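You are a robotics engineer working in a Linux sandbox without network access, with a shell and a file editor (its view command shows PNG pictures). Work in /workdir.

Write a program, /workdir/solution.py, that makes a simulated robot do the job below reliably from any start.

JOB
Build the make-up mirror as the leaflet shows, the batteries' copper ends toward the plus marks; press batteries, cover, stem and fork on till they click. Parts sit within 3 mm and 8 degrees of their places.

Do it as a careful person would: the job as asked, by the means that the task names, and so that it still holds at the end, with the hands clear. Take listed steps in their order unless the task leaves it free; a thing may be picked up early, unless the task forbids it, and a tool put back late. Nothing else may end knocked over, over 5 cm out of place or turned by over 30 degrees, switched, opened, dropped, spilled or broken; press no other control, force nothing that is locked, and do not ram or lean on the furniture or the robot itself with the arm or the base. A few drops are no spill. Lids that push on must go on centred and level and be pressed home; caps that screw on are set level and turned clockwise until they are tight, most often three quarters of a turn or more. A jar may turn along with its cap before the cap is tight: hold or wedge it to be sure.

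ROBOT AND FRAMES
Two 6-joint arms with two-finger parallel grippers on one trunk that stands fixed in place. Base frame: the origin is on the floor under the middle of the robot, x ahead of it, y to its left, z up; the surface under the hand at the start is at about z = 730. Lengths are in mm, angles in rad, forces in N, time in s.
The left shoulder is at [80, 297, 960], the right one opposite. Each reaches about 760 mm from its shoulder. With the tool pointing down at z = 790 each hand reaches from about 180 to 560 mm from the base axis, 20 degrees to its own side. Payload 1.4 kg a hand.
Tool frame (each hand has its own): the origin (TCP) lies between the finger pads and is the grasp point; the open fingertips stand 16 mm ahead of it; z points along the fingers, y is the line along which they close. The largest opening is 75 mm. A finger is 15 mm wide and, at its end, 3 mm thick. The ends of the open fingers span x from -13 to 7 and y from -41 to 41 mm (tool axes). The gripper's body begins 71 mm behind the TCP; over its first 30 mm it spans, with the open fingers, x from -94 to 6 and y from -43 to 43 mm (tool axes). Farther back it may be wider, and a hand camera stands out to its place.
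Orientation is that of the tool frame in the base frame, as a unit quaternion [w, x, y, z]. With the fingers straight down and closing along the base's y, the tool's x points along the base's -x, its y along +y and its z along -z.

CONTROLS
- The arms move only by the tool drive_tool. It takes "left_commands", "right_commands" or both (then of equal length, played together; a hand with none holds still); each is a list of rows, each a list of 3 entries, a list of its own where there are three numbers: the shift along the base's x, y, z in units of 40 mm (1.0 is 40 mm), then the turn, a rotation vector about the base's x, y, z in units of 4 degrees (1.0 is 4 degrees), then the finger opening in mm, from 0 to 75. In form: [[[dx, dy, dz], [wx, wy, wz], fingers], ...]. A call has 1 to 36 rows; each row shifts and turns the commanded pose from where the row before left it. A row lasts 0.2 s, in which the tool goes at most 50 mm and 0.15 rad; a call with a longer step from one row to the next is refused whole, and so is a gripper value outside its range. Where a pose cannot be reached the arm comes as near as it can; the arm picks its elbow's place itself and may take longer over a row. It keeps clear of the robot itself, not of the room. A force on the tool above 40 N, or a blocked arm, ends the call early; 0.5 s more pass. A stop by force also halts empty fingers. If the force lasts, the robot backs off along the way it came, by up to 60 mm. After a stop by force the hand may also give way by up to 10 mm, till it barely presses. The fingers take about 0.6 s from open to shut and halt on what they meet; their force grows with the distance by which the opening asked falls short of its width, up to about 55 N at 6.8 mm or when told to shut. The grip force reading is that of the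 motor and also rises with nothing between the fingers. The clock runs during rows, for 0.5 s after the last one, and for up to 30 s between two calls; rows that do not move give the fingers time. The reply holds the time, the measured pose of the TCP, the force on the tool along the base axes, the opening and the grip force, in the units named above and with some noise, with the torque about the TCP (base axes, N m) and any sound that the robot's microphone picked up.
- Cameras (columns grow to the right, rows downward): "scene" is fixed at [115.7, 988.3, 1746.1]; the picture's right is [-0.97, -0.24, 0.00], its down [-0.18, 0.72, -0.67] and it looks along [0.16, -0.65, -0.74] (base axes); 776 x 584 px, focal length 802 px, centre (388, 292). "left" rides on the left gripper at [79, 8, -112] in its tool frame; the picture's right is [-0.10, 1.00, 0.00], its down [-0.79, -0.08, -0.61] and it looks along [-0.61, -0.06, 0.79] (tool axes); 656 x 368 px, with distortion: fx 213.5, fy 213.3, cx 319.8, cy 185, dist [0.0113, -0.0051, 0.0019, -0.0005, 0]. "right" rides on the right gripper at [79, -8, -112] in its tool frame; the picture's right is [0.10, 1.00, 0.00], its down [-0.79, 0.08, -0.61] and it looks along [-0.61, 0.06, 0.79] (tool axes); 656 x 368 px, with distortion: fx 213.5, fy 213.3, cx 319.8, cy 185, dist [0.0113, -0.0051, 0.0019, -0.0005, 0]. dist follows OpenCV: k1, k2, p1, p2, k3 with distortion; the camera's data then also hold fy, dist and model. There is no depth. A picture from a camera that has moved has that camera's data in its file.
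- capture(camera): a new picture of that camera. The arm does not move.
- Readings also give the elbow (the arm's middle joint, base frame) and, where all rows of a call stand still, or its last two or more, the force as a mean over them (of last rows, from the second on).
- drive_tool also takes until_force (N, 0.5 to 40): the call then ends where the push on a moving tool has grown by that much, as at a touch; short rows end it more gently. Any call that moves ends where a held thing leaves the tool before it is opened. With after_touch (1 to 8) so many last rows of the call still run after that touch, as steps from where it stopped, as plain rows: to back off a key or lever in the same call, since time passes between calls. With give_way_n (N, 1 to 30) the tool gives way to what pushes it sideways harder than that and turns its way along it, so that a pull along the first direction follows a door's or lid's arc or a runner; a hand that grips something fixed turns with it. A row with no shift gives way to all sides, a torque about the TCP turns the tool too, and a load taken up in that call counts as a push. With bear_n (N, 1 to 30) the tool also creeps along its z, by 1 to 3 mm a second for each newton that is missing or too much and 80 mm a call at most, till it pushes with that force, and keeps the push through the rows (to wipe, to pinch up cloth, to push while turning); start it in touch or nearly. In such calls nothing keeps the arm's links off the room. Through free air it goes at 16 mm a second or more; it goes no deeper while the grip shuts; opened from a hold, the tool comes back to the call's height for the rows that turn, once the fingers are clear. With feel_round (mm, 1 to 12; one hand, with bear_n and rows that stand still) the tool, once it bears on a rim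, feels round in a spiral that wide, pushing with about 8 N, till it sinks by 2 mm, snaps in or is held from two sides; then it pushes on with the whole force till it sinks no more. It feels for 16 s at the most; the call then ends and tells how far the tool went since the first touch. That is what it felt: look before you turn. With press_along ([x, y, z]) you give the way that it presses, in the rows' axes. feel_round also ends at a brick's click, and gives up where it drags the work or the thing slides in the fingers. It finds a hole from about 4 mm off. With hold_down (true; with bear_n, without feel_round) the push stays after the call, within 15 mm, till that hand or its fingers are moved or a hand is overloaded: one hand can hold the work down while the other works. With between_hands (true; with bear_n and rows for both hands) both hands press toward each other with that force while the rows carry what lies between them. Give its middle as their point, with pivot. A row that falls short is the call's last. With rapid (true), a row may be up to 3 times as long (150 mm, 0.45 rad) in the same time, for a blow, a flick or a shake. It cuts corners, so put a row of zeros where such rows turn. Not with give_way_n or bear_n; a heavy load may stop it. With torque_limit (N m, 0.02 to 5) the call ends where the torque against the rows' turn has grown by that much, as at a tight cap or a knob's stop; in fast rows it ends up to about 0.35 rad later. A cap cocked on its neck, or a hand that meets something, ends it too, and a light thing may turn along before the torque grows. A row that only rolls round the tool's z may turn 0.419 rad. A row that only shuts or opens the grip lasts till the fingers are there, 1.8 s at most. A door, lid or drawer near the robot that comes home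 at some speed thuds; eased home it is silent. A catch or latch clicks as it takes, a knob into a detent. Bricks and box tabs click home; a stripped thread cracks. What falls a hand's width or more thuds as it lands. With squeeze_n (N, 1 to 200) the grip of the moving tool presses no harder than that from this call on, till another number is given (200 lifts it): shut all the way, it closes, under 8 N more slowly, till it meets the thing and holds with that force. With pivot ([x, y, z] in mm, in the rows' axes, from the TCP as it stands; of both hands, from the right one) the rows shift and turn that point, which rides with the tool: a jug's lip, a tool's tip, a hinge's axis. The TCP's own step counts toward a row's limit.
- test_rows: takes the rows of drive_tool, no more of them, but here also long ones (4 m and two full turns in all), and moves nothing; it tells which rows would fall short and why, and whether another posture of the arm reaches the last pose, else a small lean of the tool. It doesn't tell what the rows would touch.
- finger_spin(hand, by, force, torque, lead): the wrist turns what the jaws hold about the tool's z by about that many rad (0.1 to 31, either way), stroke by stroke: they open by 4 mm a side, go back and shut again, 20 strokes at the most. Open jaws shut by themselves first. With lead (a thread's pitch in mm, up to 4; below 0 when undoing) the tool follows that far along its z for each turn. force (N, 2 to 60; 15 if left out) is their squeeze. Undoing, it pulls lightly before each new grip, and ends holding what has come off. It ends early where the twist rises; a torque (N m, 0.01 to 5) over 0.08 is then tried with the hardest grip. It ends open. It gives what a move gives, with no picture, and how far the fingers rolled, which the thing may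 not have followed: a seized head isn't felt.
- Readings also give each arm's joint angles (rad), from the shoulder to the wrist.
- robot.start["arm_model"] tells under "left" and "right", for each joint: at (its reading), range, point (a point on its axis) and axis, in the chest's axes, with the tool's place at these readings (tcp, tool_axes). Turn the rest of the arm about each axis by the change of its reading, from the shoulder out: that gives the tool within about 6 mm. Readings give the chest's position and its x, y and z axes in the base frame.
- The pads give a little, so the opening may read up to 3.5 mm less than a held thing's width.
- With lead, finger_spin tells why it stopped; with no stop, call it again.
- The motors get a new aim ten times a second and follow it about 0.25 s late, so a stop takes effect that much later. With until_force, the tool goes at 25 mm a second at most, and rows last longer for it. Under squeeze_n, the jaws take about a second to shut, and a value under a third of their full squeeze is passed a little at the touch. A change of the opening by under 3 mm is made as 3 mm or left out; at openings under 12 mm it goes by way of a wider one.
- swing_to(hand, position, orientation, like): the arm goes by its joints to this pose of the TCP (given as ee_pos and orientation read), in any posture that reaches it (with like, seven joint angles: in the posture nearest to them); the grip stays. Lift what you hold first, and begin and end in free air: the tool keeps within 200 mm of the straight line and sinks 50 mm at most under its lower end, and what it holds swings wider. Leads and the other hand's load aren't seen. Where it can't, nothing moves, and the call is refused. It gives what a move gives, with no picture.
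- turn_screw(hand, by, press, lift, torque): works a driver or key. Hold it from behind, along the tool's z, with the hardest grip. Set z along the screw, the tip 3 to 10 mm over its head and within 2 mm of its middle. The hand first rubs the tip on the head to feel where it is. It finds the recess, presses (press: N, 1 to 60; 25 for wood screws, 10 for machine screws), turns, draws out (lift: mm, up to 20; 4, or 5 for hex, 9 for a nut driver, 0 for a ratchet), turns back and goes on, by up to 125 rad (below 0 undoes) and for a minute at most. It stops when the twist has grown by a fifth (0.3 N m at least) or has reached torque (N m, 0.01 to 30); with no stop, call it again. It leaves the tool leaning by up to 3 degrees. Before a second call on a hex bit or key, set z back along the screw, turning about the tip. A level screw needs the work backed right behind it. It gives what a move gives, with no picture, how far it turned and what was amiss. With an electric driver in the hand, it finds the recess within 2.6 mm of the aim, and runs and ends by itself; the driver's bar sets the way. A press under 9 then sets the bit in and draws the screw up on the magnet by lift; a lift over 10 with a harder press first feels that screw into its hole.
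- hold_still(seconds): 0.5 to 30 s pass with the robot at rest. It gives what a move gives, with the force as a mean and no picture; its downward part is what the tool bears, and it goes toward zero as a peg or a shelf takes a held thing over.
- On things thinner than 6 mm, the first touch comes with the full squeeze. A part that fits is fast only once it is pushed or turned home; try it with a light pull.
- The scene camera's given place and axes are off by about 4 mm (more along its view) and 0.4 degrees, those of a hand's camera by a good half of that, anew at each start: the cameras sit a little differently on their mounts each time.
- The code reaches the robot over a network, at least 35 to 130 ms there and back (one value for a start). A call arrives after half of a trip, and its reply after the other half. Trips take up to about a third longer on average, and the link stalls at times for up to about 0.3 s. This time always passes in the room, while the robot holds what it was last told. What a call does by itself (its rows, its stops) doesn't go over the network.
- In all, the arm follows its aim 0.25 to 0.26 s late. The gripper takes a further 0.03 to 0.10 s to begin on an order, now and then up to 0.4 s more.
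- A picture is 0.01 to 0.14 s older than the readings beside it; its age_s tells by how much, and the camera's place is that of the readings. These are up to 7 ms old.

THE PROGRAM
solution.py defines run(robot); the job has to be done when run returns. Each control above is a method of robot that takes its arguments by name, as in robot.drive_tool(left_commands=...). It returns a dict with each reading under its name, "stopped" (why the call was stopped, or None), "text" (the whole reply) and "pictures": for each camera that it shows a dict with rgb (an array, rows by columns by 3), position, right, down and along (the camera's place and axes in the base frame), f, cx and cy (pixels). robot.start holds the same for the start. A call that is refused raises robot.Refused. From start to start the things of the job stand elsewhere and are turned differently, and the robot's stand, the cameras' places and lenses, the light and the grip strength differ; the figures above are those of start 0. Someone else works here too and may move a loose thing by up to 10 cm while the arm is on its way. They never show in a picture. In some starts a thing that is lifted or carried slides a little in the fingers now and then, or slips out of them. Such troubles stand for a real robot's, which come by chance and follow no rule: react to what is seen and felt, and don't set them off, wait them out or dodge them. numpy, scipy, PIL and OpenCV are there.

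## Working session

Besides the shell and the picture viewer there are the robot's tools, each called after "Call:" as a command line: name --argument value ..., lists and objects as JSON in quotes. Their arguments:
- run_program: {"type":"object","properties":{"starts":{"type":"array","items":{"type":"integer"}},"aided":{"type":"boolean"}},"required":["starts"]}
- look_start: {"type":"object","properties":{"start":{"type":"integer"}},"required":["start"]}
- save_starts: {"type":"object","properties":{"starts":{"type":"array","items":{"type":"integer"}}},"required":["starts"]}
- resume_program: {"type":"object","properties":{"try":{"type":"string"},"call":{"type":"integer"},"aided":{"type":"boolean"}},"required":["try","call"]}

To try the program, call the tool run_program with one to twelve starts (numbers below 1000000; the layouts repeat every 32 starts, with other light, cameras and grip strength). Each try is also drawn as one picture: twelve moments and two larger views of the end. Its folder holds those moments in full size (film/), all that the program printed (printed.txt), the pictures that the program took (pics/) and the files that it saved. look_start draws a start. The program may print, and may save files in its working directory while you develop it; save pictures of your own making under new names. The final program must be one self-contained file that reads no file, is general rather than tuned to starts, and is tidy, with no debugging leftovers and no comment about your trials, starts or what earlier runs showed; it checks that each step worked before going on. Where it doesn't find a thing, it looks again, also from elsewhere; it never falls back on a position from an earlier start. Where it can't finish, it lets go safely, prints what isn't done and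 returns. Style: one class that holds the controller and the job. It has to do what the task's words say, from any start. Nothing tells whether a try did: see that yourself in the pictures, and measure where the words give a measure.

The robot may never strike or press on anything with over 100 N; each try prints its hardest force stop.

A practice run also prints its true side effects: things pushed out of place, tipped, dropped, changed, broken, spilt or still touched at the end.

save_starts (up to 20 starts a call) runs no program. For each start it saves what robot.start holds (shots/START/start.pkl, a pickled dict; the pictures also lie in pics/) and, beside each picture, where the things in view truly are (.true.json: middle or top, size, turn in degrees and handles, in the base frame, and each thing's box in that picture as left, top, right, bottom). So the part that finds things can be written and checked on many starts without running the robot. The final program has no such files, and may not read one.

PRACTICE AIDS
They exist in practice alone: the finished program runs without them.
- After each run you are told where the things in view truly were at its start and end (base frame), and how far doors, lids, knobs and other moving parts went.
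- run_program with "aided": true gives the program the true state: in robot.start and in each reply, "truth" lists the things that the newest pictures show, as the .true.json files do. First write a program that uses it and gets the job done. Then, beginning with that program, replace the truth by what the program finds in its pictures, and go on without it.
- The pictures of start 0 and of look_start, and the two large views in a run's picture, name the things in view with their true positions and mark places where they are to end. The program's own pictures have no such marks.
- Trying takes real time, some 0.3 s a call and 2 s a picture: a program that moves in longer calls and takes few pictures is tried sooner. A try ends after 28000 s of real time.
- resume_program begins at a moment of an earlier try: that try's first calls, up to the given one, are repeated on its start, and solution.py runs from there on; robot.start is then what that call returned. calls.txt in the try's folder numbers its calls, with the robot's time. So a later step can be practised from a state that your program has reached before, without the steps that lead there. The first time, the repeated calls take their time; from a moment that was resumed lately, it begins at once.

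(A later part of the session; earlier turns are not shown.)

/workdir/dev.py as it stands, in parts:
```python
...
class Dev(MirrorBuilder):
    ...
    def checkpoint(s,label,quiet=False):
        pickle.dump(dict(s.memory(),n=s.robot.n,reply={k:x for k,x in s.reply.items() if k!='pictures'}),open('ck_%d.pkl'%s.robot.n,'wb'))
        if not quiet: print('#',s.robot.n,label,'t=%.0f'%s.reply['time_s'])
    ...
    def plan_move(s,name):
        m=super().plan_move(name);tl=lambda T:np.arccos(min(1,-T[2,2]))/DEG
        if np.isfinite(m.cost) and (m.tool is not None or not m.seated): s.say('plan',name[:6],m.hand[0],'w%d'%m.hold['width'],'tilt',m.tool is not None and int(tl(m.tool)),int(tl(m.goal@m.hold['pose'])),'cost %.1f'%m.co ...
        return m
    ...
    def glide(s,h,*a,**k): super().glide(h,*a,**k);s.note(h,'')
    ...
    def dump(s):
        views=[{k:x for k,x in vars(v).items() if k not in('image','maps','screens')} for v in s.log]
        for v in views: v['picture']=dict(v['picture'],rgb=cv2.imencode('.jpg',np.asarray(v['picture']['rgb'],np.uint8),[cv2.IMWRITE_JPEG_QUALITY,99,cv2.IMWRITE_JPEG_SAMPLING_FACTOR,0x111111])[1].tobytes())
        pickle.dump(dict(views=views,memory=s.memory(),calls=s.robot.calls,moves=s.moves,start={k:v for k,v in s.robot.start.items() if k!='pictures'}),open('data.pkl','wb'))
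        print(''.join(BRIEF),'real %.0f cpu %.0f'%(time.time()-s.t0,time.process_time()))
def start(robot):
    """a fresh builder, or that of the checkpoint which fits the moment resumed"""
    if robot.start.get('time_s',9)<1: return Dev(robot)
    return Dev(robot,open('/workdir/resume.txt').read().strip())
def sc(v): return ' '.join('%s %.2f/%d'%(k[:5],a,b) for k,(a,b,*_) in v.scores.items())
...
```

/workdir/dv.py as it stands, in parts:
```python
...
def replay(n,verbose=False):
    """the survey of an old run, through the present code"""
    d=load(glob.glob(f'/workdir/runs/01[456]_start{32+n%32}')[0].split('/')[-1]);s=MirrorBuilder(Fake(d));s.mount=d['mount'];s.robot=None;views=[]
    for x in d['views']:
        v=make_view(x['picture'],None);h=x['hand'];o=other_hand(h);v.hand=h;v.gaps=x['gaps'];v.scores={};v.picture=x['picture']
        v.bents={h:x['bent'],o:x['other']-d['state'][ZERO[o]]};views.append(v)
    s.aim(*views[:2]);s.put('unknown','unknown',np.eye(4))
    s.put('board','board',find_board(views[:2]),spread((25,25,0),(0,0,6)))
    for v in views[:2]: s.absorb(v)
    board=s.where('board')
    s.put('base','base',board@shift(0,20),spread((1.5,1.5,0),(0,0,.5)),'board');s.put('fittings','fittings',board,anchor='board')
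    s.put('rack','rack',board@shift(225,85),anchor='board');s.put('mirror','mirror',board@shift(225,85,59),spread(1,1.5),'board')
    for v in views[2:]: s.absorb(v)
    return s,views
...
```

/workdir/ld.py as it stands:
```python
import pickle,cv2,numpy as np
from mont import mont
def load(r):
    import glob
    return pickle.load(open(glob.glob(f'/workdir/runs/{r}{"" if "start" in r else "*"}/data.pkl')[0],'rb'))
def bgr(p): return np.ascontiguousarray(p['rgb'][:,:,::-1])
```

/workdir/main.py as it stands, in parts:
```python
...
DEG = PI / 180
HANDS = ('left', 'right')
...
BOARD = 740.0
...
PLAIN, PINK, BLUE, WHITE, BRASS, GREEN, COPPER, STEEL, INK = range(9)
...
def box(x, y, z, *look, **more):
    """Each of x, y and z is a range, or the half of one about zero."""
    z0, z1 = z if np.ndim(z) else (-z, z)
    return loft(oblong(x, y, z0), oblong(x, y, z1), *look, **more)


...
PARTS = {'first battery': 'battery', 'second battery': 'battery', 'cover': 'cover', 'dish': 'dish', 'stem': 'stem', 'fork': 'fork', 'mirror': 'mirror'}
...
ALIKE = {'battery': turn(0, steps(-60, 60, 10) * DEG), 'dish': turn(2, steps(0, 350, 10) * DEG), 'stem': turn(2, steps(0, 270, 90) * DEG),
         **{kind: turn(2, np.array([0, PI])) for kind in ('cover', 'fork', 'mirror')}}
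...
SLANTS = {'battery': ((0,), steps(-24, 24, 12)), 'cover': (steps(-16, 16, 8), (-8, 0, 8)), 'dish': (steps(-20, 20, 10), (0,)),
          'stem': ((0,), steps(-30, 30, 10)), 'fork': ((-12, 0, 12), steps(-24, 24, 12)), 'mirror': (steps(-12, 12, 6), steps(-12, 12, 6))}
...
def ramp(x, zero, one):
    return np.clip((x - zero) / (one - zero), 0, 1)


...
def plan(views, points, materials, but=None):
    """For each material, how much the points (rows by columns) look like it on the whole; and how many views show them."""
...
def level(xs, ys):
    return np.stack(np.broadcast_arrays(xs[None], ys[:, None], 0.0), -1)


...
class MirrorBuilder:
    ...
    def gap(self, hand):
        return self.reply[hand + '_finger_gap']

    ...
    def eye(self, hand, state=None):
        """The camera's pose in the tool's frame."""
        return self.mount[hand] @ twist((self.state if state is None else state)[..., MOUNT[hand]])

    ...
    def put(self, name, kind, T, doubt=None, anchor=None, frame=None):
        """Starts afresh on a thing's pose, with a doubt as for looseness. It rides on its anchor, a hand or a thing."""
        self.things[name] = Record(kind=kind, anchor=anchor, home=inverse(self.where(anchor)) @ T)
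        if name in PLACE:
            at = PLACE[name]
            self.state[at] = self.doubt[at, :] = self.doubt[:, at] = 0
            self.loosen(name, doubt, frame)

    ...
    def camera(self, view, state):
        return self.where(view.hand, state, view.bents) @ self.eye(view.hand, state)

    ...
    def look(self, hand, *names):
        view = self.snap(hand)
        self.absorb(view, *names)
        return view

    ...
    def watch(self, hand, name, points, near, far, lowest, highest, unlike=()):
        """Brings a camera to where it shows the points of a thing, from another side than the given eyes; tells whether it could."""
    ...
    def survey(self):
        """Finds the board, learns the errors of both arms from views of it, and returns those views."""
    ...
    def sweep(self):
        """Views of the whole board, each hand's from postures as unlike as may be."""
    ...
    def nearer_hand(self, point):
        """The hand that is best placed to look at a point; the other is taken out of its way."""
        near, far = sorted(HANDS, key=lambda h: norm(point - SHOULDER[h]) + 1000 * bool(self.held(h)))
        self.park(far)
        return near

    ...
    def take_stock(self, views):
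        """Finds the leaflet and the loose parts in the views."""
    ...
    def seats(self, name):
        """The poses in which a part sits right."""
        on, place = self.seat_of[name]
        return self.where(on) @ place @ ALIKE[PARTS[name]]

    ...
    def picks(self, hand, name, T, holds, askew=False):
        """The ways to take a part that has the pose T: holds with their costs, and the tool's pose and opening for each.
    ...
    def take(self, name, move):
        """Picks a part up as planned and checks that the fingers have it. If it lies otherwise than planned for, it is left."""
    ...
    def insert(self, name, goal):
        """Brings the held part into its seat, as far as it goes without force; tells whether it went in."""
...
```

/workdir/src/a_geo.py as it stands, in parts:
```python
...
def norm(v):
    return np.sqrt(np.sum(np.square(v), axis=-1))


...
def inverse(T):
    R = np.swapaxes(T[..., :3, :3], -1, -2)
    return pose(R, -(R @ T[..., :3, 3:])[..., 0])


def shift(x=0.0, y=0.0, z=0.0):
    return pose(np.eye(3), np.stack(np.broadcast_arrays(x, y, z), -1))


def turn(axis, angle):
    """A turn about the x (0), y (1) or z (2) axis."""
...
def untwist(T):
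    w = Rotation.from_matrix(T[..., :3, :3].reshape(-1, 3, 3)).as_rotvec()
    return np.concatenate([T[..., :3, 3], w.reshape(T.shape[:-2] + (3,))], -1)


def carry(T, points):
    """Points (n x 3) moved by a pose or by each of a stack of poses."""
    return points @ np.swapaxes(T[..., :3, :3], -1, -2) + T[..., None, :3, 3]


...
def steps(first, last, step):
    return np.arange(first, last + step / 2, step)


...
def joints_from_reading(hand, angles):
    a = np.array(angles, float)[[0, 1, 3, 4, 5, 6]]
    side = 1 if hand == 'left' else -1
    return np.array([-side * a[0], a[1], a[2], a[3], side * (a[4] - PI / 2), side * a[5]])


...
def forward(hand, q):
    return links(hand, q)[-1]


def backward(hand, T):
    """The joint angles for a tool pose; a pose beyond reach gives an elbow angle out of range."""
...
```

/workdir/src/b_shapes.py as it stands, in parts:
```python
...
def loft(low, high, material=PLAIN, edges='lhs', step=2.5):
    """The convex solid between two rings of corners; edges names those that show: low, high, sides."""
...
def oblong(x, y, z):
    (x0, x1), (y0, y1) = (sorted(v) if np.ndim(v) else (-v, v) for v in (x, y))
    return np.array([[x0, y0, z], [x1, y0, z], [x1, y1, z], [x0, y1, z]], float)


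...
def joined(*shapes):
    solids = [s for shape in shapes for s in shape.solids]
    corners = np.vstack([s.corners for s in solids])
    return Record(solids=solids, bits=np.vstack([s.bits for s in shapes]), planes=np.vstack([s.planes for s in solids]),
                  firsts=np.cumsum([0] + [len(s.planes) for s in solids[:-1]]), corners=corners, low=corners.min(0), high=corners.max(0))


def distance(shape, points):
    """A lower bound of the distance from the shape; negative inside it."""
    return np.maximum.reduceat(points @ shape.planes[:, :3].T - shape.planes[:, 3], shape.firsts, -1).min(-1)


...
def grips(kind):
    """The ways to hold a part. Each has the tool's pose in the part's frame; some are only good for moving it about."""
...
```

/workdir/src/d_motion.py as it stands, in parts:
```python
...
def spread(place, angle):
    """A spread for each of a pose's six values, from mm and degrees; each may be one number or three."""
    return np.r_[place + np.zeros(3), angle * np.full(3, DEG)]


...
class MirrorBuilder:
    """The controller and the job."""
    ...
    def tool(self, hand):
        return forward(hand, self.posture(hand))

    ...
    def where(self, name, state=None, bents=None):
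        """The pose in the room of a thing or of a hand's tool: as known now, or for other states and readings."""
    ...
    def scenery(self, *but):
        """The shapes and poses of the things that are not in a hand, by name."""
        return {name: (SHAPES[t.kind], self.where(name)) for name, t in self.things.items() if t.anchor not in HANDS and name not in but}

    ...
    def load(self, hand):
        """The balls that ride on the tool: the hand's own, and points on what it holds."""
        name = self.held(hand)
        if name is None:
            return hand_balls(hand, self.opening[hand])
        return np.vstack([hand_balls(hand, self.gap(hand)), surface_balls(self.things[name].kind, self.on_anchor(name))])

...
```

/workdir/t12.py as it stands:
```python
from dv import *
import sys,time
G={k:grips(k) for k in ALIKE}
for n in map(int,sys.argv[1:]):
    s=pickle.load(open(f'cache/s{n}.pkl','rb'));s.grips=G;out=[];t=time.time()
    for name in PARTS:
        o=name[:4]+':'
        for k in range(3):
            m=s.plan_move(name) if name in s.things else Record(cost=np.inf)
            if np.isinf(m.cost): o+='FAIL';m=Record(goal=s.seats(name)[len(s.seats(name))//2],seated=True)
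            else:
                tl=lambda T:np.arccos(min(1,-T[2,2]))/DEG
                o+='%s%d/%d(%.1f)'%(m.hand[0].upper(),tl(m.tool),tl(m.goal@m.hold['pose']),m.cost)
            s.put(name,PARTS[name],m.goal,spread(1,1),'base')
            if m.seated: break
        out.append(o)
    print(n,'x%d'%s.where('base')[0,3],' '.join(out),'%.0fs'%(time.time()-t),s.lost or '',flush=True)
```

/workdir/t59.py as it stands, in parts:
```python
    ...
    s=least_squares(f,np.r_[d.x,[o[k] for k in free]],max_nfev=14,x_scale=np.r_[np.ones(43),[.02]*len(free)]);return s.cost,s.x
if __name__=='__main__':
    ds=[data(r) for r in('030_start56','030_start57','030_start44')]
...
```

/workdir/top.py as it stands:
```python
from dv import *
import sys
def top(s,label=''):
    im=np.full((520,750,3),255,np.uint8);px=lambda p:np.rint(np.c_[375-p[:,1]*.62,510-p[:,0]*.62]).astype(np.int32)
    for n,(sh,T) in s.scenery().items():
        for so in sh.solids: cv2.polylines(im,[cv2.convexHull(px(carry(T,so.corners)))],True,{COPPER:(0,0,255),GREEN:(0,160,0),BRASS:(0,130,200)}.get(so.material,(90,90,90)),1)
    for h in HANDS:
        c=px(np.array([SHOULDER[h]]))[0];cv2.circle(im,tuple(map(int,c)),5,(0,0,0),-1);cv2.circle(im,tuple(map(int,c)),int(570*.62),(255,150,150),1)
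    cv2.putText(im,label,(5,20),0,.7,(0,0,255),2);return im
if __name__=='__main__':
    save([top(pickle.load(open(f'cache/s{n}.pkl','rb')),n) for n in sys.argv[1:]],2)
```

View /workdir/v/a.png

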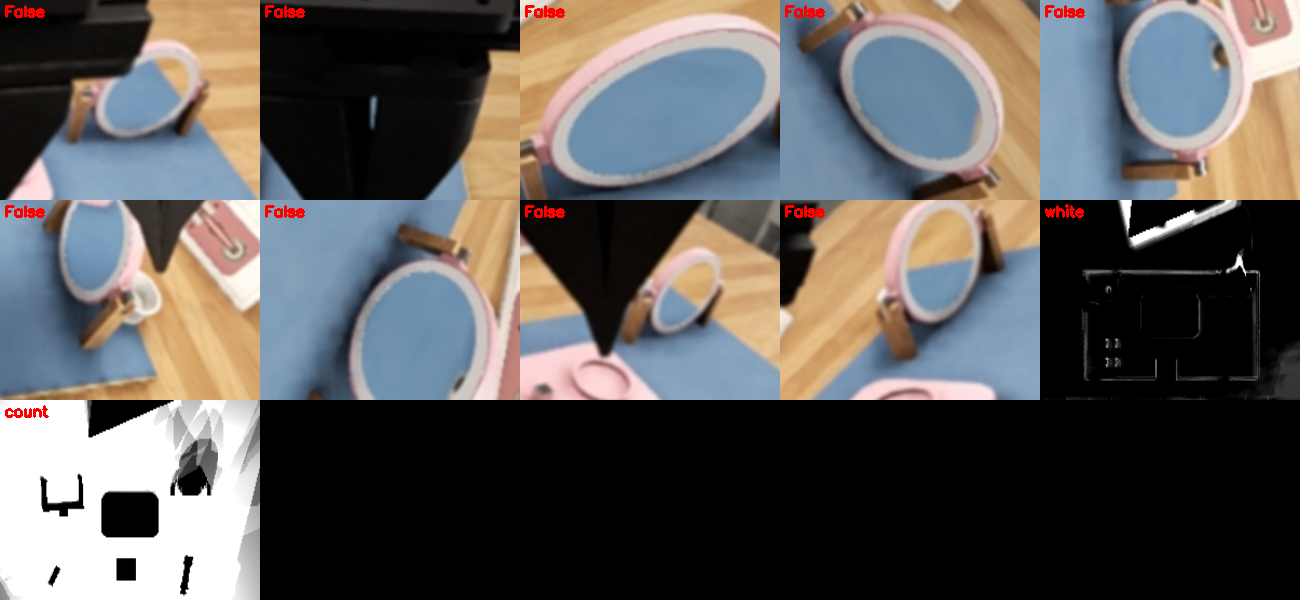

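```bash
cd /workdir && ./ed <<'EOF'
@@ b_shapes
<<<<
    'unknown': joined(box((150, 1200), 900, (700, 860), edges=''), loft(oblong((520, 1200), 900, 730), oblong((670, 1200), 900, 1000), edges='')),
====
    'unseen parts': joined(box((150, 1200), 900, (700, 860), edges='')),
    'unseen leaflet': joined(loft(oblong((520, 1200), 900, 730), oblong((670, 1200), 900, 1000), edges='')),
>>>>
@@ e_look
<<<<
        self.put('unknown', 'unknown', np.eye(4))
====
        self.put('parts', 'unseen parts', np.eye(4))
        self.put('leaflet', 'unseen leaflet', np.eye(4))
>>>>
<<<<
    def spot(self, views, name, around=None, reach=0):
====
    def peer(self, views):
        """The views, and some more of the stretches of the board that they show worst."""
        views = list(views)
        points = carry(self.where('board'), level(steps(-345, 345, 15), steps(-165, 195, 15)) + (0, 0, 10))
        worth = np.all([distance(shape, carry(inverse(T), points)) > 8 for shape, T in self.scenery('parts').values()], 0) * 1.0
        for _ in range(3):
            lack = worth * ramp(plan(views, points, [WHITE])[1], 1.5, 0.3)
            worst = cv2.blur(lack, (6, 6), borderType=cv2.BORDER_CONSTANT)
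            if worst.max() < 0.2:
                break
            near = (norm(points - points.reshape(-1, 3)[worst.argmax()]) < 70) & (lack > 0.1)
            hand = self.nearer_hand(points[near].mean(0))
            if self.watch(hand, None, points[near], 180, 380, 25 * DEG, 90 * DEG, [views[-1].camera[:3, 3]]):
                views.append(self.look(hand))
            worth[near] *= 0.7
        return views

    def spot(self, views, name, around=None, reach=0):
>>>>
<<<<
        if not self.spot(self.sweep(), name):
====
        if not self.spot(self.peer(self.sweep()), name):
>>>>
<<<<
        for name in ('fork', 'stem', 'dish', 'cover', 'first battery', 'second battery'):
====
        views = self.peer(views)
        for name in ('fork', 'stem', 'dish', 'cover', 'first battery', 'second battery'):
>>>>
<<<<
        del self.things['unknown']
====
        del self.things['parts']
>>>>
EOF
sed -i "s/s.put('unknown','unknown',np.eye(4))/s.put('parts','unseen parts',np.eye(4));s.peer=list/" dv.py
export OMP_NUM_THREADS=1 OPENBLAS_NUM_THREADS=1; python top.py 20 26 6 12;  (python t12.py $(seq 0 2 31) > o1.txt & python t12.py $(seq 1 2 31) > o2.txt; wait); sort -n o1.txt o2.txt
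```

```text
0 x422 firs:L10/0(2.8) seco:L0/0(1.0) cove:L15/16(0.7) dish:R9/10(0.3) stem:R8/12(4.7)L50/40(2.0) fork:L17/80(5.7) mirr:L40/40(2.3) 6s 
1 x448 firs:L1/0(1.0) seco:L0/0(0.9) cove:L0/0(0.3) dish:R2/10(0.2) stem:L43/50(2.6) fork:L7/90(6.1) mirr:R29/29(2.3) 3s 
2 x370 firs:L1/0(2.6) seco:L19/24(2.4) cove:L3/0(1.8) dish:R0/0(0.3) stem:L51/40(2.2) fork:L27/70(4.4) mirr:R29/29(1.2) 2s 
3 x412 firs:L11/11(1.6) seco:L0/0(1.4) cove:L0/0(0.2) dish:R0/0(0.3) stem:R8/12(4.9)L50/40(2.1) fork:L24/70(4.3) mirr:R40/40(2.3) 3s 
4 x481 firs:L0/0(0.9) seco:L0/0(1.1) cove:L2/0(0.3) dish:R20/20(0.5) stem:R26/13(5.5)L50/40(2.0) fork:L33/50(4.5)L10/10(1.2) mirr:L60/60(3.7) 4s 
5 x493 firs:L34/36(6.0)L11/11(1.3) seco:L10/0(4.2)L11/11(1.1) cove:L16/15(0.5) dish:R9/9(0.3) stem:R42/50(3.4) fork:L34/40(7.4)R29/59(3.5) mirr:R41/39(2.3) 8s 
6 x519 firs:L20/10(5.9)R12/15(1.9) seco:R38/47(9.2)R15/24(1.5) cove:L16/24(0.9) dish:R5/10(0.3) stem:R21/70(3.7) fork:L1/90(5.9) mirr:R20/20(2.9) 8s 
7 x479 firs:L11/12(2.3) seco:L12/0(5.2)L12/12(1.1) cove:L2/7(2.2)L8/8(0.5) dish:R10/10(0.3) stem:R41/50(2.5) fork:L27/70(4.0) mirr:R41/40(2.5) 4s 
8 x448 firs:L20/10(2.3) seco:L12/12(1.4) cove:L2/0(0.4) dish:L16/20(0.4) stem:L48/46(10.9)R50/40(2.3) fork:L13/10(6.4)L40/50(3.5) mirr:L49/50(3.1) 6s 
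9 x420 firs:L20/3(4.2)L12/12(1.0) seco:R24/24(2.4) cove:R8/8(0.3) dish:R2/10(0.2) stem:L55/40(3.6) fork:L20/70(3.8) mirr:R20/20(1.2) 4s 
10 x465 firs:L30/0(6.8)L12/12(1.1) seco:L15/12(2.1) cove:L11/24(0.8) dish:R1/0(0.3) stem:R43/50(2.4) fork:L13/80(4.2) mirr:R30/30(2.1) 4s 
11 x388 firs:L24/24(2.7) seco:L2/0(1.1) cove:L8/8(3.0) dish:R14/40(1.1) stem:R13/20(5.0)L42/50(2.2) fork:R41/40(2.2) mirr:R20/20(0.7) 3s 
12 x544 firs:R24/25(2.5) seco:L1/15(1.8) cove:L32/32(1.6) dish:FAIL stem:R32/32(6.2)R40/50(2.7) fork:L43/50(5.1)R20/20(1.4) mirr:R15/72(36.9)R72/72(41.3)R72/72(41.2) 10s {'dish'}
13 x458 firs:L0/0(1.1) seco:L23/24(1.8) cove:L24/24(0.7) dish:R2/10(0.3) stem:L51/40(2.2) fork:L31/50(3.9) mirr:R50/50(3.1) 2s 
14 x417 firs:L0/13(5.5)L0/0(0.9) seco:L0/0(1.8) cove:L1/0(0.3) dish:R1/0(0.2) stem:R18/31(5.8)L50/40(2.6) fork:L19/29(6.4)R30/60(3.5) mirr:R30/30(1.2) 6s 
15 x467 firs:L0/0(0.9) seco:L0/0(0.9) cove:L25/24(0.8) dish:R0/0(0.3) stem:L42/50(2.8) fork:L24/29(7.0)R30/59(3.6) mirr:R40/40(2.7) 5s 
16 x503 firs:R14/14(4.6)R11/11(1.2) seco:R10/9(1.1) cove:R33/47(2.7) dish:R9/9(0.3) stem:R41/50(2.4) fork:L22/69(4.1) mirr:R30/29(2.2) 4s 
17 x412 firs:L0/0(1.0) seco:L0/0(1.0) cove:L40/40(2.1) dish:R1/0(0.2) stem:R12/21(5.6)L34/60(2.6) fork:R30/60(2.6) mirr:R20/20(0.7) 2s 
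18 x513 firs:L10/20(3.9) seco:R10/15(1.5) cove:L18/16(0.7) dish:R9/10(0.3) stem:R21/70(3.8) fork:L12/80(4.0) mirr:R41/40(2.9) 6s 
19 x491 firs:L13/11(1.1) seco:L0/0(1.1) cove:L36/48(5.4) dish:R20/19(0.4) stem:R42/50(2.5) fork:L42/50(5.4)L19/19(1.6) mirr:R39/39(2.4) 2s 
20 x576 firs:L40/25(2.8) seco:L40/47(9.1)L23/15(2.0) cove:L7/16(1.0) dish:R2/20(0.9) stem:FAIL fork:L52/40(5.9)L30/30(2.3) mirr:FAIL 6s 
21 x496 firs:L42/51(7.7)R4/12(1.0) seco:L14/16(4.7)R12/12(1.1) cove:R8/8(0.4) dish:R0/0(0.3) stem:R11/1(5.9)R50/40(2.1) fork:R28/60(3.8) mirr:R29/30(1.7) 6s 
22 x412 firs:L0/0(0.7) seco:L0/0(1.3) cove:L5/7(0.7) dish:R1/0(0.3) stem:R4/0(4.9)L50/40(2.3) fork:L51/40(4.7)L10/10(1.2) mirr:R29/29(1.5) 5s 
23 x399 firs:L0/0(0.7) seco:L6/15(4.7)R8/0(0.7) cove:L0/0(0.3) dish:R0/0(0.2) stem:R43/50(3.0) fork:L18/80(4.1) mirr:R19/19(0.7) 5s 
24 x525 firs:L10/29(3.8) seco:L25/25(2.2) cove:L41/40(2.3) dish:R9/10(0.3) stem:R32/70(4.0) fork:L48/39(5.2)R19/19(1.5) mirr:R32/29(2.3) 6s 
25 x484 firs:L26/28(5.8)L0/0(1.1) seco:L0/0(0.8) cove:L11/0(0.4) dish:R7/10(0.4) stem:R43/50(7.9)R20/70(3.8) fork:L27/70(4.0) mirr:R50/50(3.7) 11s 
26 x544 firs:L11/12(1.2) seco:L38/47(6.9)L3/12(1.1) cove:L0/0(0.4) dish:R46/60(9.3)L20/20(0.5) stem:L48/50(3.0) fork:L17/19(6.6)R30/60(3.5) mirr:R70/70(5.9) 9s 
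27 x383 firs:R10/10(1.4) seco:L0/0(0.9) cove:L6/8(4.6) dish:R22/40(1.0) stem:R54/40(3.1) fork:L10/19(6.2)R30/60(3.6) mirr:R20/20(1.1) 7s 
28 x460 firs:L10/10(2.2) seco:L15/12(3.1) cove:L3/8(0.3) dish:R0/0(0.3) stem:R21/70(3.8) fork:L45/50(2.3) mirr:R30/30(2.1) 4s 
29 x395 firs:L1/0(0.9) seco:R26/28(4.8)L0/0(0.9) cove:L1/0(0.3) dish:R0/0(0.2) stem:L45/50(2.4) fork:L16/80(5.3) mirr:R20/20(0.9) 5s 
30 x410 firs:L1/0(0.9) seco:L3/0(1.5) cove:L32/39(2.1) dish:R0/0(0.3) stem:R41/50(2.7) fork:L26/69(4.0) mirr:R29/29(1.4) 3s 
31 x445 firs:L9/11(1.5) seco:L11/11(3.3) cove:L6/7(0.3) dish:R8/9(0.4) stem:L51/39(2.2) fork:L2/90(5.4) mirr:L49/49(2.9) 4s 
```

View /workdir/v/a.png

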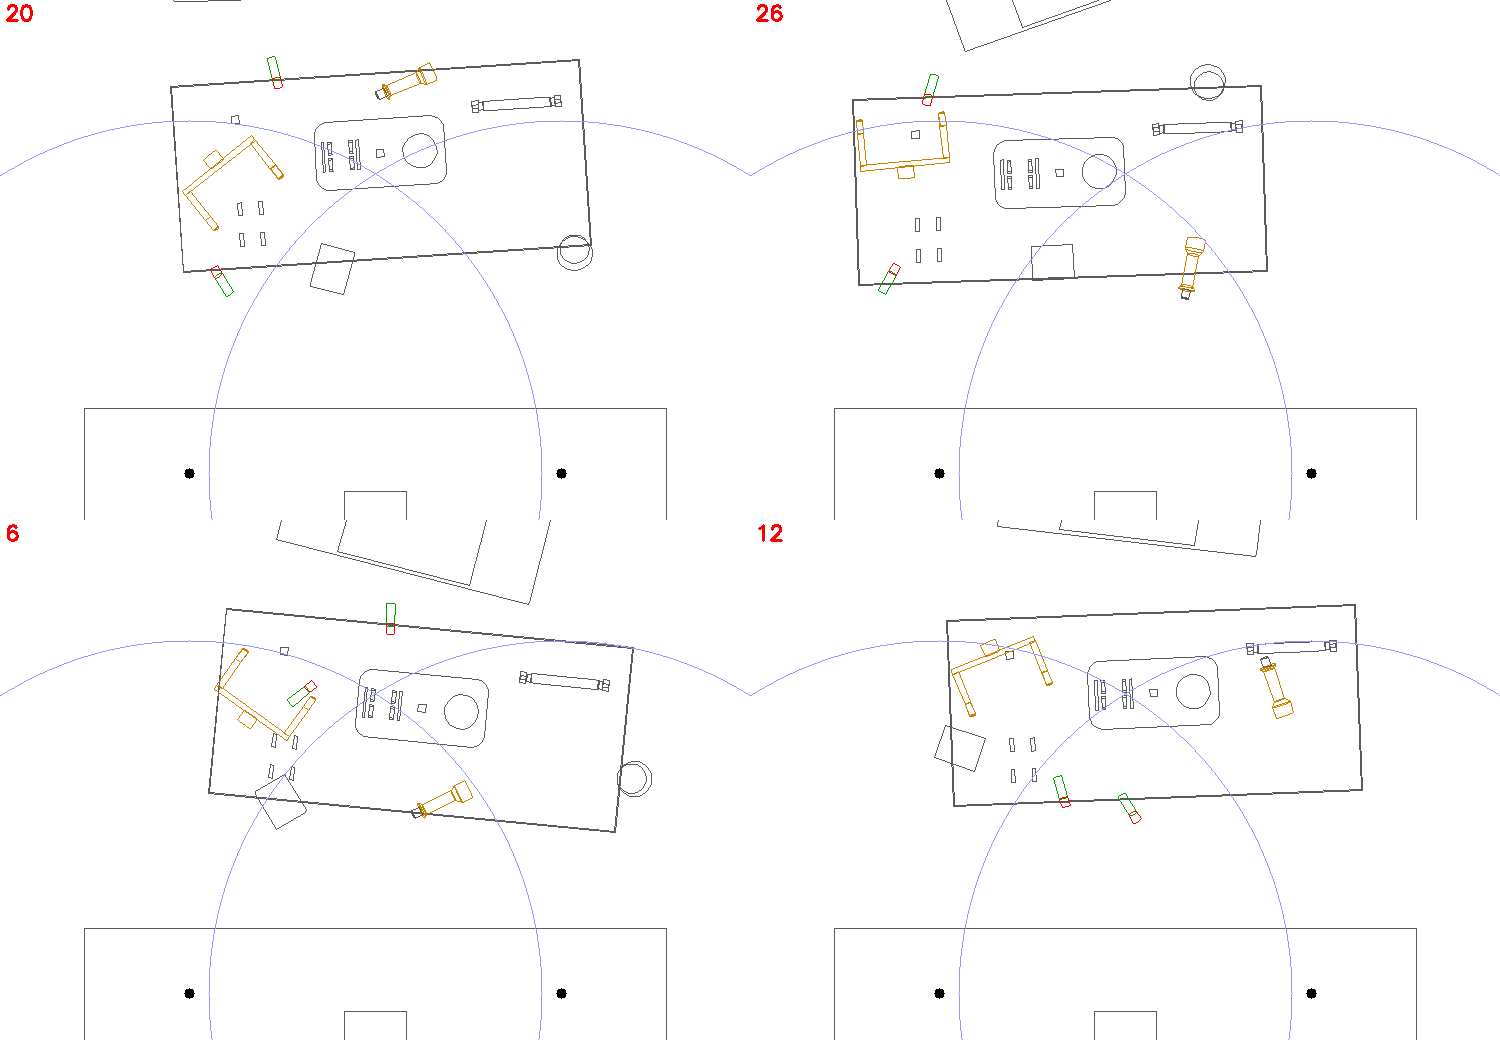

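```bash
cd /workdir && cat > solution.py <<'EOF'
import sys;sys.path.insert(0,'/workdir')
from dev import *
class P(Dev):
    def send(s,h,*a,**k):
        r=super().send(h,*a,**k)
        if getattr(s,'tell',0): print(s.robot.n,s.tool(h)[:3,3],s.gap(h),s.reply[h+'_contact_force'],[t['centre'] for t in s.reply.get('truth',[]) if t['name']=='round mirror'])
        return r
def run(robot):
    s=P(robot)
    try:
        s.take_stock(s.survey());s.checkpoint('survey');print(s.lost)
        SLANTS['mirror']=(steps(-24,24,3),steps(-6,6,6))
        h,name='right','mirror';T=s.where(name)
        p=s.picks(h,name,T,s.grips[name],True);k=np.argmin(p.holds['cost'])
        print(len(p.holds),p.holds['cost'][k],untwist(inverse(T@p.holds['pose'][k])@p.tools[k])/spread(1,1),backward(h,p.tools[k])/DEG,p.holds['pose'][k][:3,3])
        m=Record(hand=h,hold=p.holds[k],tool=p.tools[k],opening=p.openings[k]);m.hold['width']+=2.5;s.tell=1
        s.take(name,m)
        for _ in range(2): s.glide(h,shift(-5,0,15)@s.tool(h),free=False)
    except Exception: traceback.print_exc()
    s.dump()
EOF
```

```text
(no output)
```

Call:
run_program --starts '[52,58,44]' --aided true

```text
start 52: the program ran to its end; ended at 117 s after 50 calls; force stops 0; side effects: mirror head is still touched; picture: runs/031_start52/film.png
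truly, at the start (base frame, mm): earring dish middle [418.0, -321.0, 749.0], turned 60.0 degrees; round mirror middle [656.0, -228.0, 799.0], turned -86.0 degrees; battery middle [371.0, 247.0, 742.0], turned 32.0 degrees; battery middle [704.0, 161.0, 744.0], turned -166.0 degrees; battery cover middle [389.0, 69.0, 750.0], turned 164.0 degrees; mirror stem middle [687.0, -48.0, 754.0], turned 32.0 degrees; mirror fork middle [534.0, 236.0, 751.0], turned -51.0 degrees
truly, at the end (base frame, mm): earring dish middle [402.0, -322.0, 749.0], turned 59.0 degrees; round mirror middle [641.0, -235.0, 799.0], turned -88.0 degrees; battery middle [365.0, 254.0, 742.0], turned 33.0 degrees; battery middle [701.0, 155.0, 743.0], turned -159.0 degrees; battery cover middle [382.0, 68.0, 750.0], turned 163.0 degrees; mirror stem middle [679.0, -55.0, 754.0], turned 28.0 degrees; mirror fork middle [532.0, 232.0, 751.0], turned -53.0 degrees; mirror base middle [567.0, -13.0, 758.0], turned -88.0 degrees; blue work board middle [547.0, -14.0, 766.0], turned -88.0 degrees; make-up mirror leaflet middle [915.0, 114.0, 863.0], turned -90.0 degrees
# 40 survey t=86
set()
241 2.515967501471663 [  0.   -1.6   0.3 -24.    0.   -0. ] [  2.5  59.9  48.6  47.5   0.6 -88.8] [ 0.  0. 53.]
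41 [ 626.7 -232.   907.7] 36.0 [-4.9, 0.1, -1.0] [[656.0, -228.0, 799.0]]
43 [ 644.2 -229.6  870.3] 36.0 [-4.4, 0.1, -0.6] [[656.0, -228.0, 799.0]]
45 [ 654.3 -228.9  851.5] 36.0 [-4.5, 0.2, 0.1] [[656.0, -228.0, 799.0]]
46 [ 647.4 -227.9  853.4] 17.4 [-2.5, -1.3, 5.4] [[655.0, -228.0, 799.0]]
47 [ 634.6 -233.9  854.9] 15.6 [-1.6, -0.1, -10.3] [[641.0, -235.0, 799.0]]
49 [ 633.5 -234.6  854.7] 15.6 [11.8, 2.4, -5.3] [[641.0, -235.0, 799.0]]
50 [ 633.6 -234.4  854.8] 15.7 [11.7, 0.6, -3.7] [[641.0, -235.0, 799.0]]
 real 192 cpu 17

start 58: the program ran to its end; ended at 113 s after 51 calls; force stops 0; side effects: mirror head is still touched; picture: runs/031_start58/film.png
truly, at the start (base frame, mm): earring dish middle [676.0, -139.0, 752.0], turned -86.0 degrees; round mirror middle [617.0, -115.0, 799.0], turned -88.0 degrees; battery middle [373.0, 380.0, 747.0], turned -30.0 degrees; battery middle [675.0, 315.0, 744.0], turned 164.0 degrees; battery cover middle [399.0, 118.0, 752.0], turned -88.0 degrees; mirror stem middle [390.0, -104.0, 750.0], turned 117.0 degrees; mirror fork middle [584.0, 359.0, 751.0], turned 96.0 degrees; blue work board middle [524.0, 107.0, 766.0], turned -88.0 degrees; mirror base middle [544.0, 107.0, 758.0], turned -88.0 degrees
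truly, at the end (base frame, mm): earring dish middle [667.0, -143.0, 752.0], turned -87.0 degrees; round mirror middle [607.0, -117.0, 861.0], turned -92.0 degrees; battery middle [372.0, 380.0, 747.0], turned -31.0 degrees; battery middle [675.0, 313.0, 743.0], turned 170.0 degrees; battery cover middle [395.0, 118.0, 752.0], turned -88.0 degrees; mirror stem middle [382.0, -105.0, 750.0], turned 116.0 degrees; mirror fork middle [583.0, 355.0, 751.0], turned 95.0 degrees; mirror base middle [539.0, 105.0, 758.0], turned -89.0 degrees; blue work board middle [519.0, 104.0, 766.0], turned -89.0 degrees; make-up mirror leaflet middle [896.0, 93.0, 863.0], turned -70.0 degrees
# 40 survey t=80
set()
229 1.3840363659300876 [  0.   -0.8   0.1 -12.   -0.    0. ] [   5.8   64.7   46.5   53.1   28.3 -101. ] [10.5  0.  51.7]
42 [ 603.2 -158.7  902.4] 36.0 [-4.3, 0.0, 0.5] [[617.0, -115.0, 799.0]]
44 [ 612.  -138.3  869.3] 36.0 [-5.6, 0.4, -0.1] [[617.0, -115.0, 799.0]]
46 [ 618.6 -128.1  852.6] 36.0 [-1.8, 0.3, 0.7] [[617.0, -115.0, 799.0]]
47 [ 615.  -127.   852.6] 16.1 [-4.8, -3.3, 4.2] [[617.0, -115.0, 799.0]]
48 [ 613.8 -129.   895.8] 13.9 [1.1, 0.3, -3.0] [[622.0, -116.0, 842.0]]
50 [ 606.2 -129.8  906.8] 13.6 [4.5, 1.1, -2.6] [[615.0, -116.0, 852.0]]
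51 [ 598.9 -129.9  916.1] 13.6 [3.8, 0.7, -1.1] [[607.0, -117.0, 861.0]]
 real 186 cpu 18

start 44: the program ran to its end; ended at 115 s after 51 calls; force stops 0; side effects: mirror head is still touched; picture: runs/031_start44/film.png
truly, at the start (base frame, mm): earring dish middle [401.0, -348.0, 752.0], turned -70.0 degrees; round mirror middle [621.0, -259.0, 799.0], turned -87.0 degrees; battery middle [357.0, -3.0, 742.0], turned -148.0 degrees; battery middle [383.0, 107.0, 747.0], turned -164.0 degrees; battery cover middle [451.0, 273.0, 752.0], turned -108.0 degrees; mirror stem middle [556.0, -233.0, 754.0], turned 102.0 degrees; mirror fork middle [575.0, 210.0, 751.0], turned -67.0 degrees
truly, at the end (base frame, mm): earring dish middle [395.0, -348.0, 752.0], turned -71.0 degrees; round mirror middle [615.0, -262.0, 799.0], turned -88.0 degrees; battery middle [355.0, -4.0, 742.0], turned -146.0 degrees; battery middle [381.0, 107.0, 747.0], turned -164.0 degrees; battery cover middle [451.0, 272.0, 752.0], turned -109.0 degrees; mirror stem middle [551.0, -234.0, 754.0], turned 101.0 degrees; mirror fork middle [574.0, 207.0, 751.0], turned -68.0 degrees; mirror base middle [541.0, -40.0, 758.0], turned -88.0 degrees; blue work board middle [521.0, -41.0, 766.0], turned -88.0 degrees; make-up mirror leaflet middle [875.0, 0.0, 863.0], turned -96.0 degrees
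# 40 survey t=83
set()
326 1.41869747048073 [  0.   -1.    0.1 -15.    0.   -0. ] [ -1.1  59.2  47.2  58.7   1.  -86.3] [ 0.  0. 53.]
42 [ 601.7 -266.6  914.2] 36.0 [2.0, -0.2, -0.6] [[621.0, -259.0, 799.0]]
44 [ 612.3 -266.   872.9] 36.0 [1.1, -0.6, 1.0] [[621.0, -259.0, 799.0]]
46 [ 618.7 -266.1  850.4] 36.0 [-4.1, -0.9, 0.0] [[621.0, -259.0, 799.0]]
47 [ 612.5 -266.4  850.6] 14.9 [-3.9, -1.5, 2.2] [[619.0, -259.0, 799.0]]
48 [ 608.  -268.3  852.7] 14.0 [-1.5, 0.8, -11.3] [[615.0, -262.0, 799.0]]
50 [ 608.2 -268.9  853.1] 14.0 [7.9, -0.6, -3.9] [[615.0, -262.0, 799.0]]
51 [ 608.  -269.   853.2] 14.0 [10.0, 0.1, -3.5] [[615.0, -262.0, 799.0]]
 real 194 cpu 18
```

```bash
cd /workdir
python - <<'EOF'
s=open('solution.py').read()
s=s.replace("s=P(robot)","s=P(robot,ck(robot))").replace("s.take_stock(s.survey());s.checkpoint('survey');print(s.lost)","HANDLING['mirror'].squeeze=7")
s+="""
"""
open('solution.py','w').write(s)
d=open('dev.py').read()
d=d.replace("def start(robot):",'''def ck(robot):
    """the checkpoint that fits the moment resumed, among the runs named in resume.txt"""
    fs=[f for p in open('/workdir/resume.txt').read().split() for f in glob.glob('/workdir/runs/'+p)]
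    def off(f): r=pickle.load(open(f,'rb'))['reply'];return sum(norm(np.array(r[h+'_ee_pos'])-robot.start[h+'_ee_pos']) for h in HANDS) if 'left_ee_pos' in robot.start else min(norm(np.array(p['position'])-(forward(h,joints_from_reading(h,r[h+'_joint angles']))@shift(79,0,-112))[:3,3]) for h,p in robot.start['pictures'].items() if h in HANDS)
    return min(fs,key=off)
def start(robot):''').replace("open('/workdir/resume.txt').read().strip())","ck(robot))")
open('dev.py','w').write(d)
EOF
echo '031*/ck_40.pkl' > resume.txt
cat > t65.py <<'EOF'
from dv import *
import sys
G={k:grips(k) for k in ALIKE}
def load_ck(p):
    d=pickle.load(open('runs/'+p,'rb'));s=MirrorBuilder.__new__(MirrorBuilder);vars(s).update(d);s.grips=G;return s
tl=lambda T:np.arccos(min(1,-T[2,2]))/DEG
def chain(s,name):
    o=name[:4]+':'
    for k in range(3):
        m=s.plan_move(name)
        if np.isinf(m.cost): o+='FAIL';m=Record(goal=s.seats(name)[len(s.seats(name))//2],seated=True)
        else: o+='%s%d/%d(%.1f)'%(m.hand[0].upper(),tl(m.tool),tl(m.goal@m.hold['pose']),m.cost)+(' slant %d'%(norm(untwist(inverse(s.where(name)@m.hold['pose'])@m.tool)[3:])/DEG) if name=='mirror' else '')
        s.put(name,PARTS[name],m.goal,spread(1,1),'base')
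        if m.seated: break
    return o
def seat_all(s,names):
    for n in names: s.put(n,PARTS[n],s.seats(n)[0],spread(1,1),'base')
if __name__=='__main__':
    SLANTS['mirror']=(steps(-24,24,4),steps(-12,12,6))
    s=load_ck('031_start52/ck_40.pkl');print('bare',chain(s,'stem'))
    for run in('52','44','58'):
      for k in(0,2,3,4):
        s=load_ck('031_start%s/ck_40.pkl'%run);seat_all(s,list(PARTS)[:4]);s.things['board'].home=s.things['board'].home@shift(3*k,-9*k)@turn(2,-2*k*DEG)
        print(run,k,[chain(s,n) for n in('stem','fork','mirror')],flush=True)
EOF
export OMP_NUM_THREADS=1 OPENBLAS_NUM_THREADS=1; python t65.py
```

```text
bare stem:R37/2(8.6)R20/70(3.7)
52 0 ['stem:R37/2(8.6)R20/70(3.7)', 'fork:L22/70(5.2)', 'mirr:R24/72(38.0) slant 24R72/73(41.3) slant 0R72/72(41.4) slant 0']
52 2 ['stem:R27/1(8.2)R43/50(2.9)', 'fork:L42/50(5.5)R29/29(1.8)', 'mirr:R61/59(4.5) slant 20']
52 3 ['stem:R27/9(6.3)R50/40(2.5)', 'fork:L52/40(5.7)R29/29(1.9)', 'mirr:R41/39(3.2) slant 12']
52 4 ['stem:R27/9(5.9)R50/40(2.3)', 'fork:L52/40(3.1)', 'mirr:R40/39(2.8) slant 7']
44 0 ['stem:R33/30(6.7)L20/70(3.7)', 'fork:R52/40(2.8)', 'mirr:R33/30(3.2) slant 15']
44 2 ['stem:R33/30(6.7)L20/70(3.7)', 'fork:R52/40(3.5)', 'mirr:R30/30(2.1) slant 7']
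44 3 ['stem:R33/33(6.5)R33/60(2.9)', 'fork:R52/40(5.4)R20/20(1.3)', 'mirr:R20/20(3.3) slant 0']
44 4 ['stem:R42/40(6.7)L40/50(2.3)', 'fork:R52/40(5.1)R10/10(1.3)', 'mirr:R30/30(1.7) slant 0']
58 0 ['stem:L48/50(4.0)', 'fork:L17/19(6.6)R30/60(3.7)', 'mirr:R70/70(5.6) slant 8']
58 2 ['stem:R31/70(5.2)', 'fork:L17/19(5.6)L30/60(2.5)', 'mirr:R59/60(3.8) slant 0']
58 3 ['stem:R31/70(4.4)', 'fork:L17/19(5.5)L30/60(2.5)', 'mirr:R59/60(3.7) slant 0']
58 4 ['stem:R31/70(4.2)', 'fork:L17/19(6.2)R40/50(3.4)', 'mirr:R50/50(3.5) slant 0']
```

Call:
resume_program --try "031_start44" --call 40 --aided true

```text
start 44: the program ran to its end; ended at 106 s after 11 calls; force stops 0; side effects: mirror head is still touched; picture: runs/032_start44/film.png
truly, at the start (base frame, mm): earring dish middle [401.0, -348.0, 752.0], turned -70.0 degrees; round mirror middle [621.0, -259.0, 799.0], turned -87.0 degrees; battery middle [357.0, -3.0, 742.0], turned -148.0 degrees; battery middle [383.0, 107.0, 747.0], turned -164.0 degrees; battery cover middle [451.0, 273.0, 752.0], turned -108.0 degrees; mirror stem middle [556.0, -233.0, 754.0], turned 102.0 degrees; mirror fork middle [575.0, 210.0, 751.0], turned -67.0 degrees
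truly, at the end (base frame, mm): earring dish middle [401.0, -348.0, 752.0], turned -70.0 degrees; round mirror middle [610.0, -258.0, 847.0], turned -87.0 degrees; battery middle [357.0, -3.0, 742.0], turned -148.0 degrees; battery middle [383.0, 107.0, 747.0], turned -164.0 degrees; battery cover middle [451.0, 273.0, 752.0], turned -108.0 degrees; mirror stem middle [556.0, -233.0, 754.0], turned 101.0 degrees; mirror fork middle [575.0, 210.0, 751.0], turned -67.0 degrees; mirror base middle [544.0, -38.0, 758.0], turned -87.0 degrees; blue work board middle [524.0, -39.0, 766.0], turned -87.0 degrees; make-up mirror leaflet middle [875.0, 0.0, 863.0], turned -96.0 degrees
326 1.41869747048073 [  0.   -1.    0.1 -15.    0.   -0. ] [ -1.1  59.2  47.2  58.7   1.  -86.3] [ 0.  0. 53.]
42 [ 602.4 -266.   914.1] 36.0 [1.1, -0.1, -1.6] [[621.0, -259.0, 799.0]]
44 [ 612.7 -266.4  872.9] 36.0 [-2.3, 1.2, 1.2] [[621.0, -259.0, 799.0]]
46 [ 617.9 -265.9  849.5] 36.0 [-3.2, 0.8, 0.3] [[621.0, -259.0, 799.0]]
47 [ 618.5 -266.   852.7] 18.5 [-3.0, -0.1, 0.6] [[621.0, -259.0, 799.0]]
48 [ 615.  -264.9  892.3] 14.2 [-5.0, 0.4, -2.7] [[624.0, -259.0, 826.0]]
50 [ 608.4 -265.1  904.5] 14.2 [2.3, -0.2, -3.7] [[617.0, -259.0, 837.0]]
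51 [ 602.3 -265.7  914.7] 14.2 [1.1, 0.2, -3.1] [[610.0, -258.0, 847.0]]
 real 43 cpu 3
```

Call:
resume_program --try "031_start52" --call 40 --aided true

```text
start 52: the program ran to its end; ended at 104 s after 7 calls; force stops 0; side effects: none; picture: runs/033_start52/film.png
truly, at the start (base frame, mm): earring dish middle [418.0, -321.0, 749.0], turned 60.0 degrees; round mirror middle [656.0, -228.0, 799.0], turned -86.0 degrees; battery middle [371.0, 247.0, 742.0], turned 32.0 degrees; battery middle [704.0, 161.0, 744.0], turned -166.0 degrees; battery cover middle [389.0, 69.0, 750.0], turned 164.0 degrees; mirror stem middle [687.0, -48.0, 754.0], turned 32.0 degrees; mirror fork middle [534.0, 236.0, 751.0], turned -51.0 degrees
truly, at the end (base frame, mm): earring dish middle [418.0, -321.0, 749.0], turned 60.0 degrees; round mirror middle [655.0, -228.0, 799.0], turned -86.0 degrees; battery middle [371.0, 247.0, 742.0], turned 32.0 degrees; battery middle [704.0, 161.0, 744.0], turned -166.0 degrees; battery cover middle [389.0, 69.0, 750.0], turned 164.0 degrees; mirror stem middle [687.0, -48.0, 754.0], turned 32.0 degrees; mirror fork middle [534.0, 236.0, 751.0], turned -51.0 degrees; mirror base middle [576.0, -8.0, 758.0], turned -86.0 degrees; blue work board middle [556.0, -9.0, 766.0], turned -86.0 degrees; make-up mirror leaflet middle [915.0, 114.0, 863.0], turned -90.0 degrees
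241 2.515967501471663 [  0.   -1.6   0.3 -24.    0.   -0. ] [  2.5  59.9  48.6  47.5   0.6 -88.8] [ 0.  0. 53.]
41 [ 627.9 -231.4  907.7] 36.0 [-2.5, -0.6, -0.5] [[656.0, -228.0, 799.0]]
43 [ 644.4 -229.8  871.3] 36.0 [-3.9, -0.5, 0.0] [[656.0, -228.0, 799.0]]
45 [ 653.5 -230.2  851.3] 36.0 [-5.3, 0.3, 0.7] [[656.0, -228.0, 799.0]]
46 [ 655.6 -230.4  852.4] 22.4 [-2.7, -0.2, 2.1] [[656.0, -228.0, 799.0]]
47 [ 656.7 -229.3  852.8] 36.4 [-1.3, 0.1, 0.4] [[655.0, -228.0, 799.0]]
Traceback (most recent call last):
  File "solution.py", line 17, in run
    s.take(name,m)
    ~~~~~~^^^^^^^^
  File "/workdir/main.py", line 1620, in take
    raise self.lose(name, 'was missed by the fingers')
main.Failure: the mirror was missed by the fingers
 real 31 cpu 3
```

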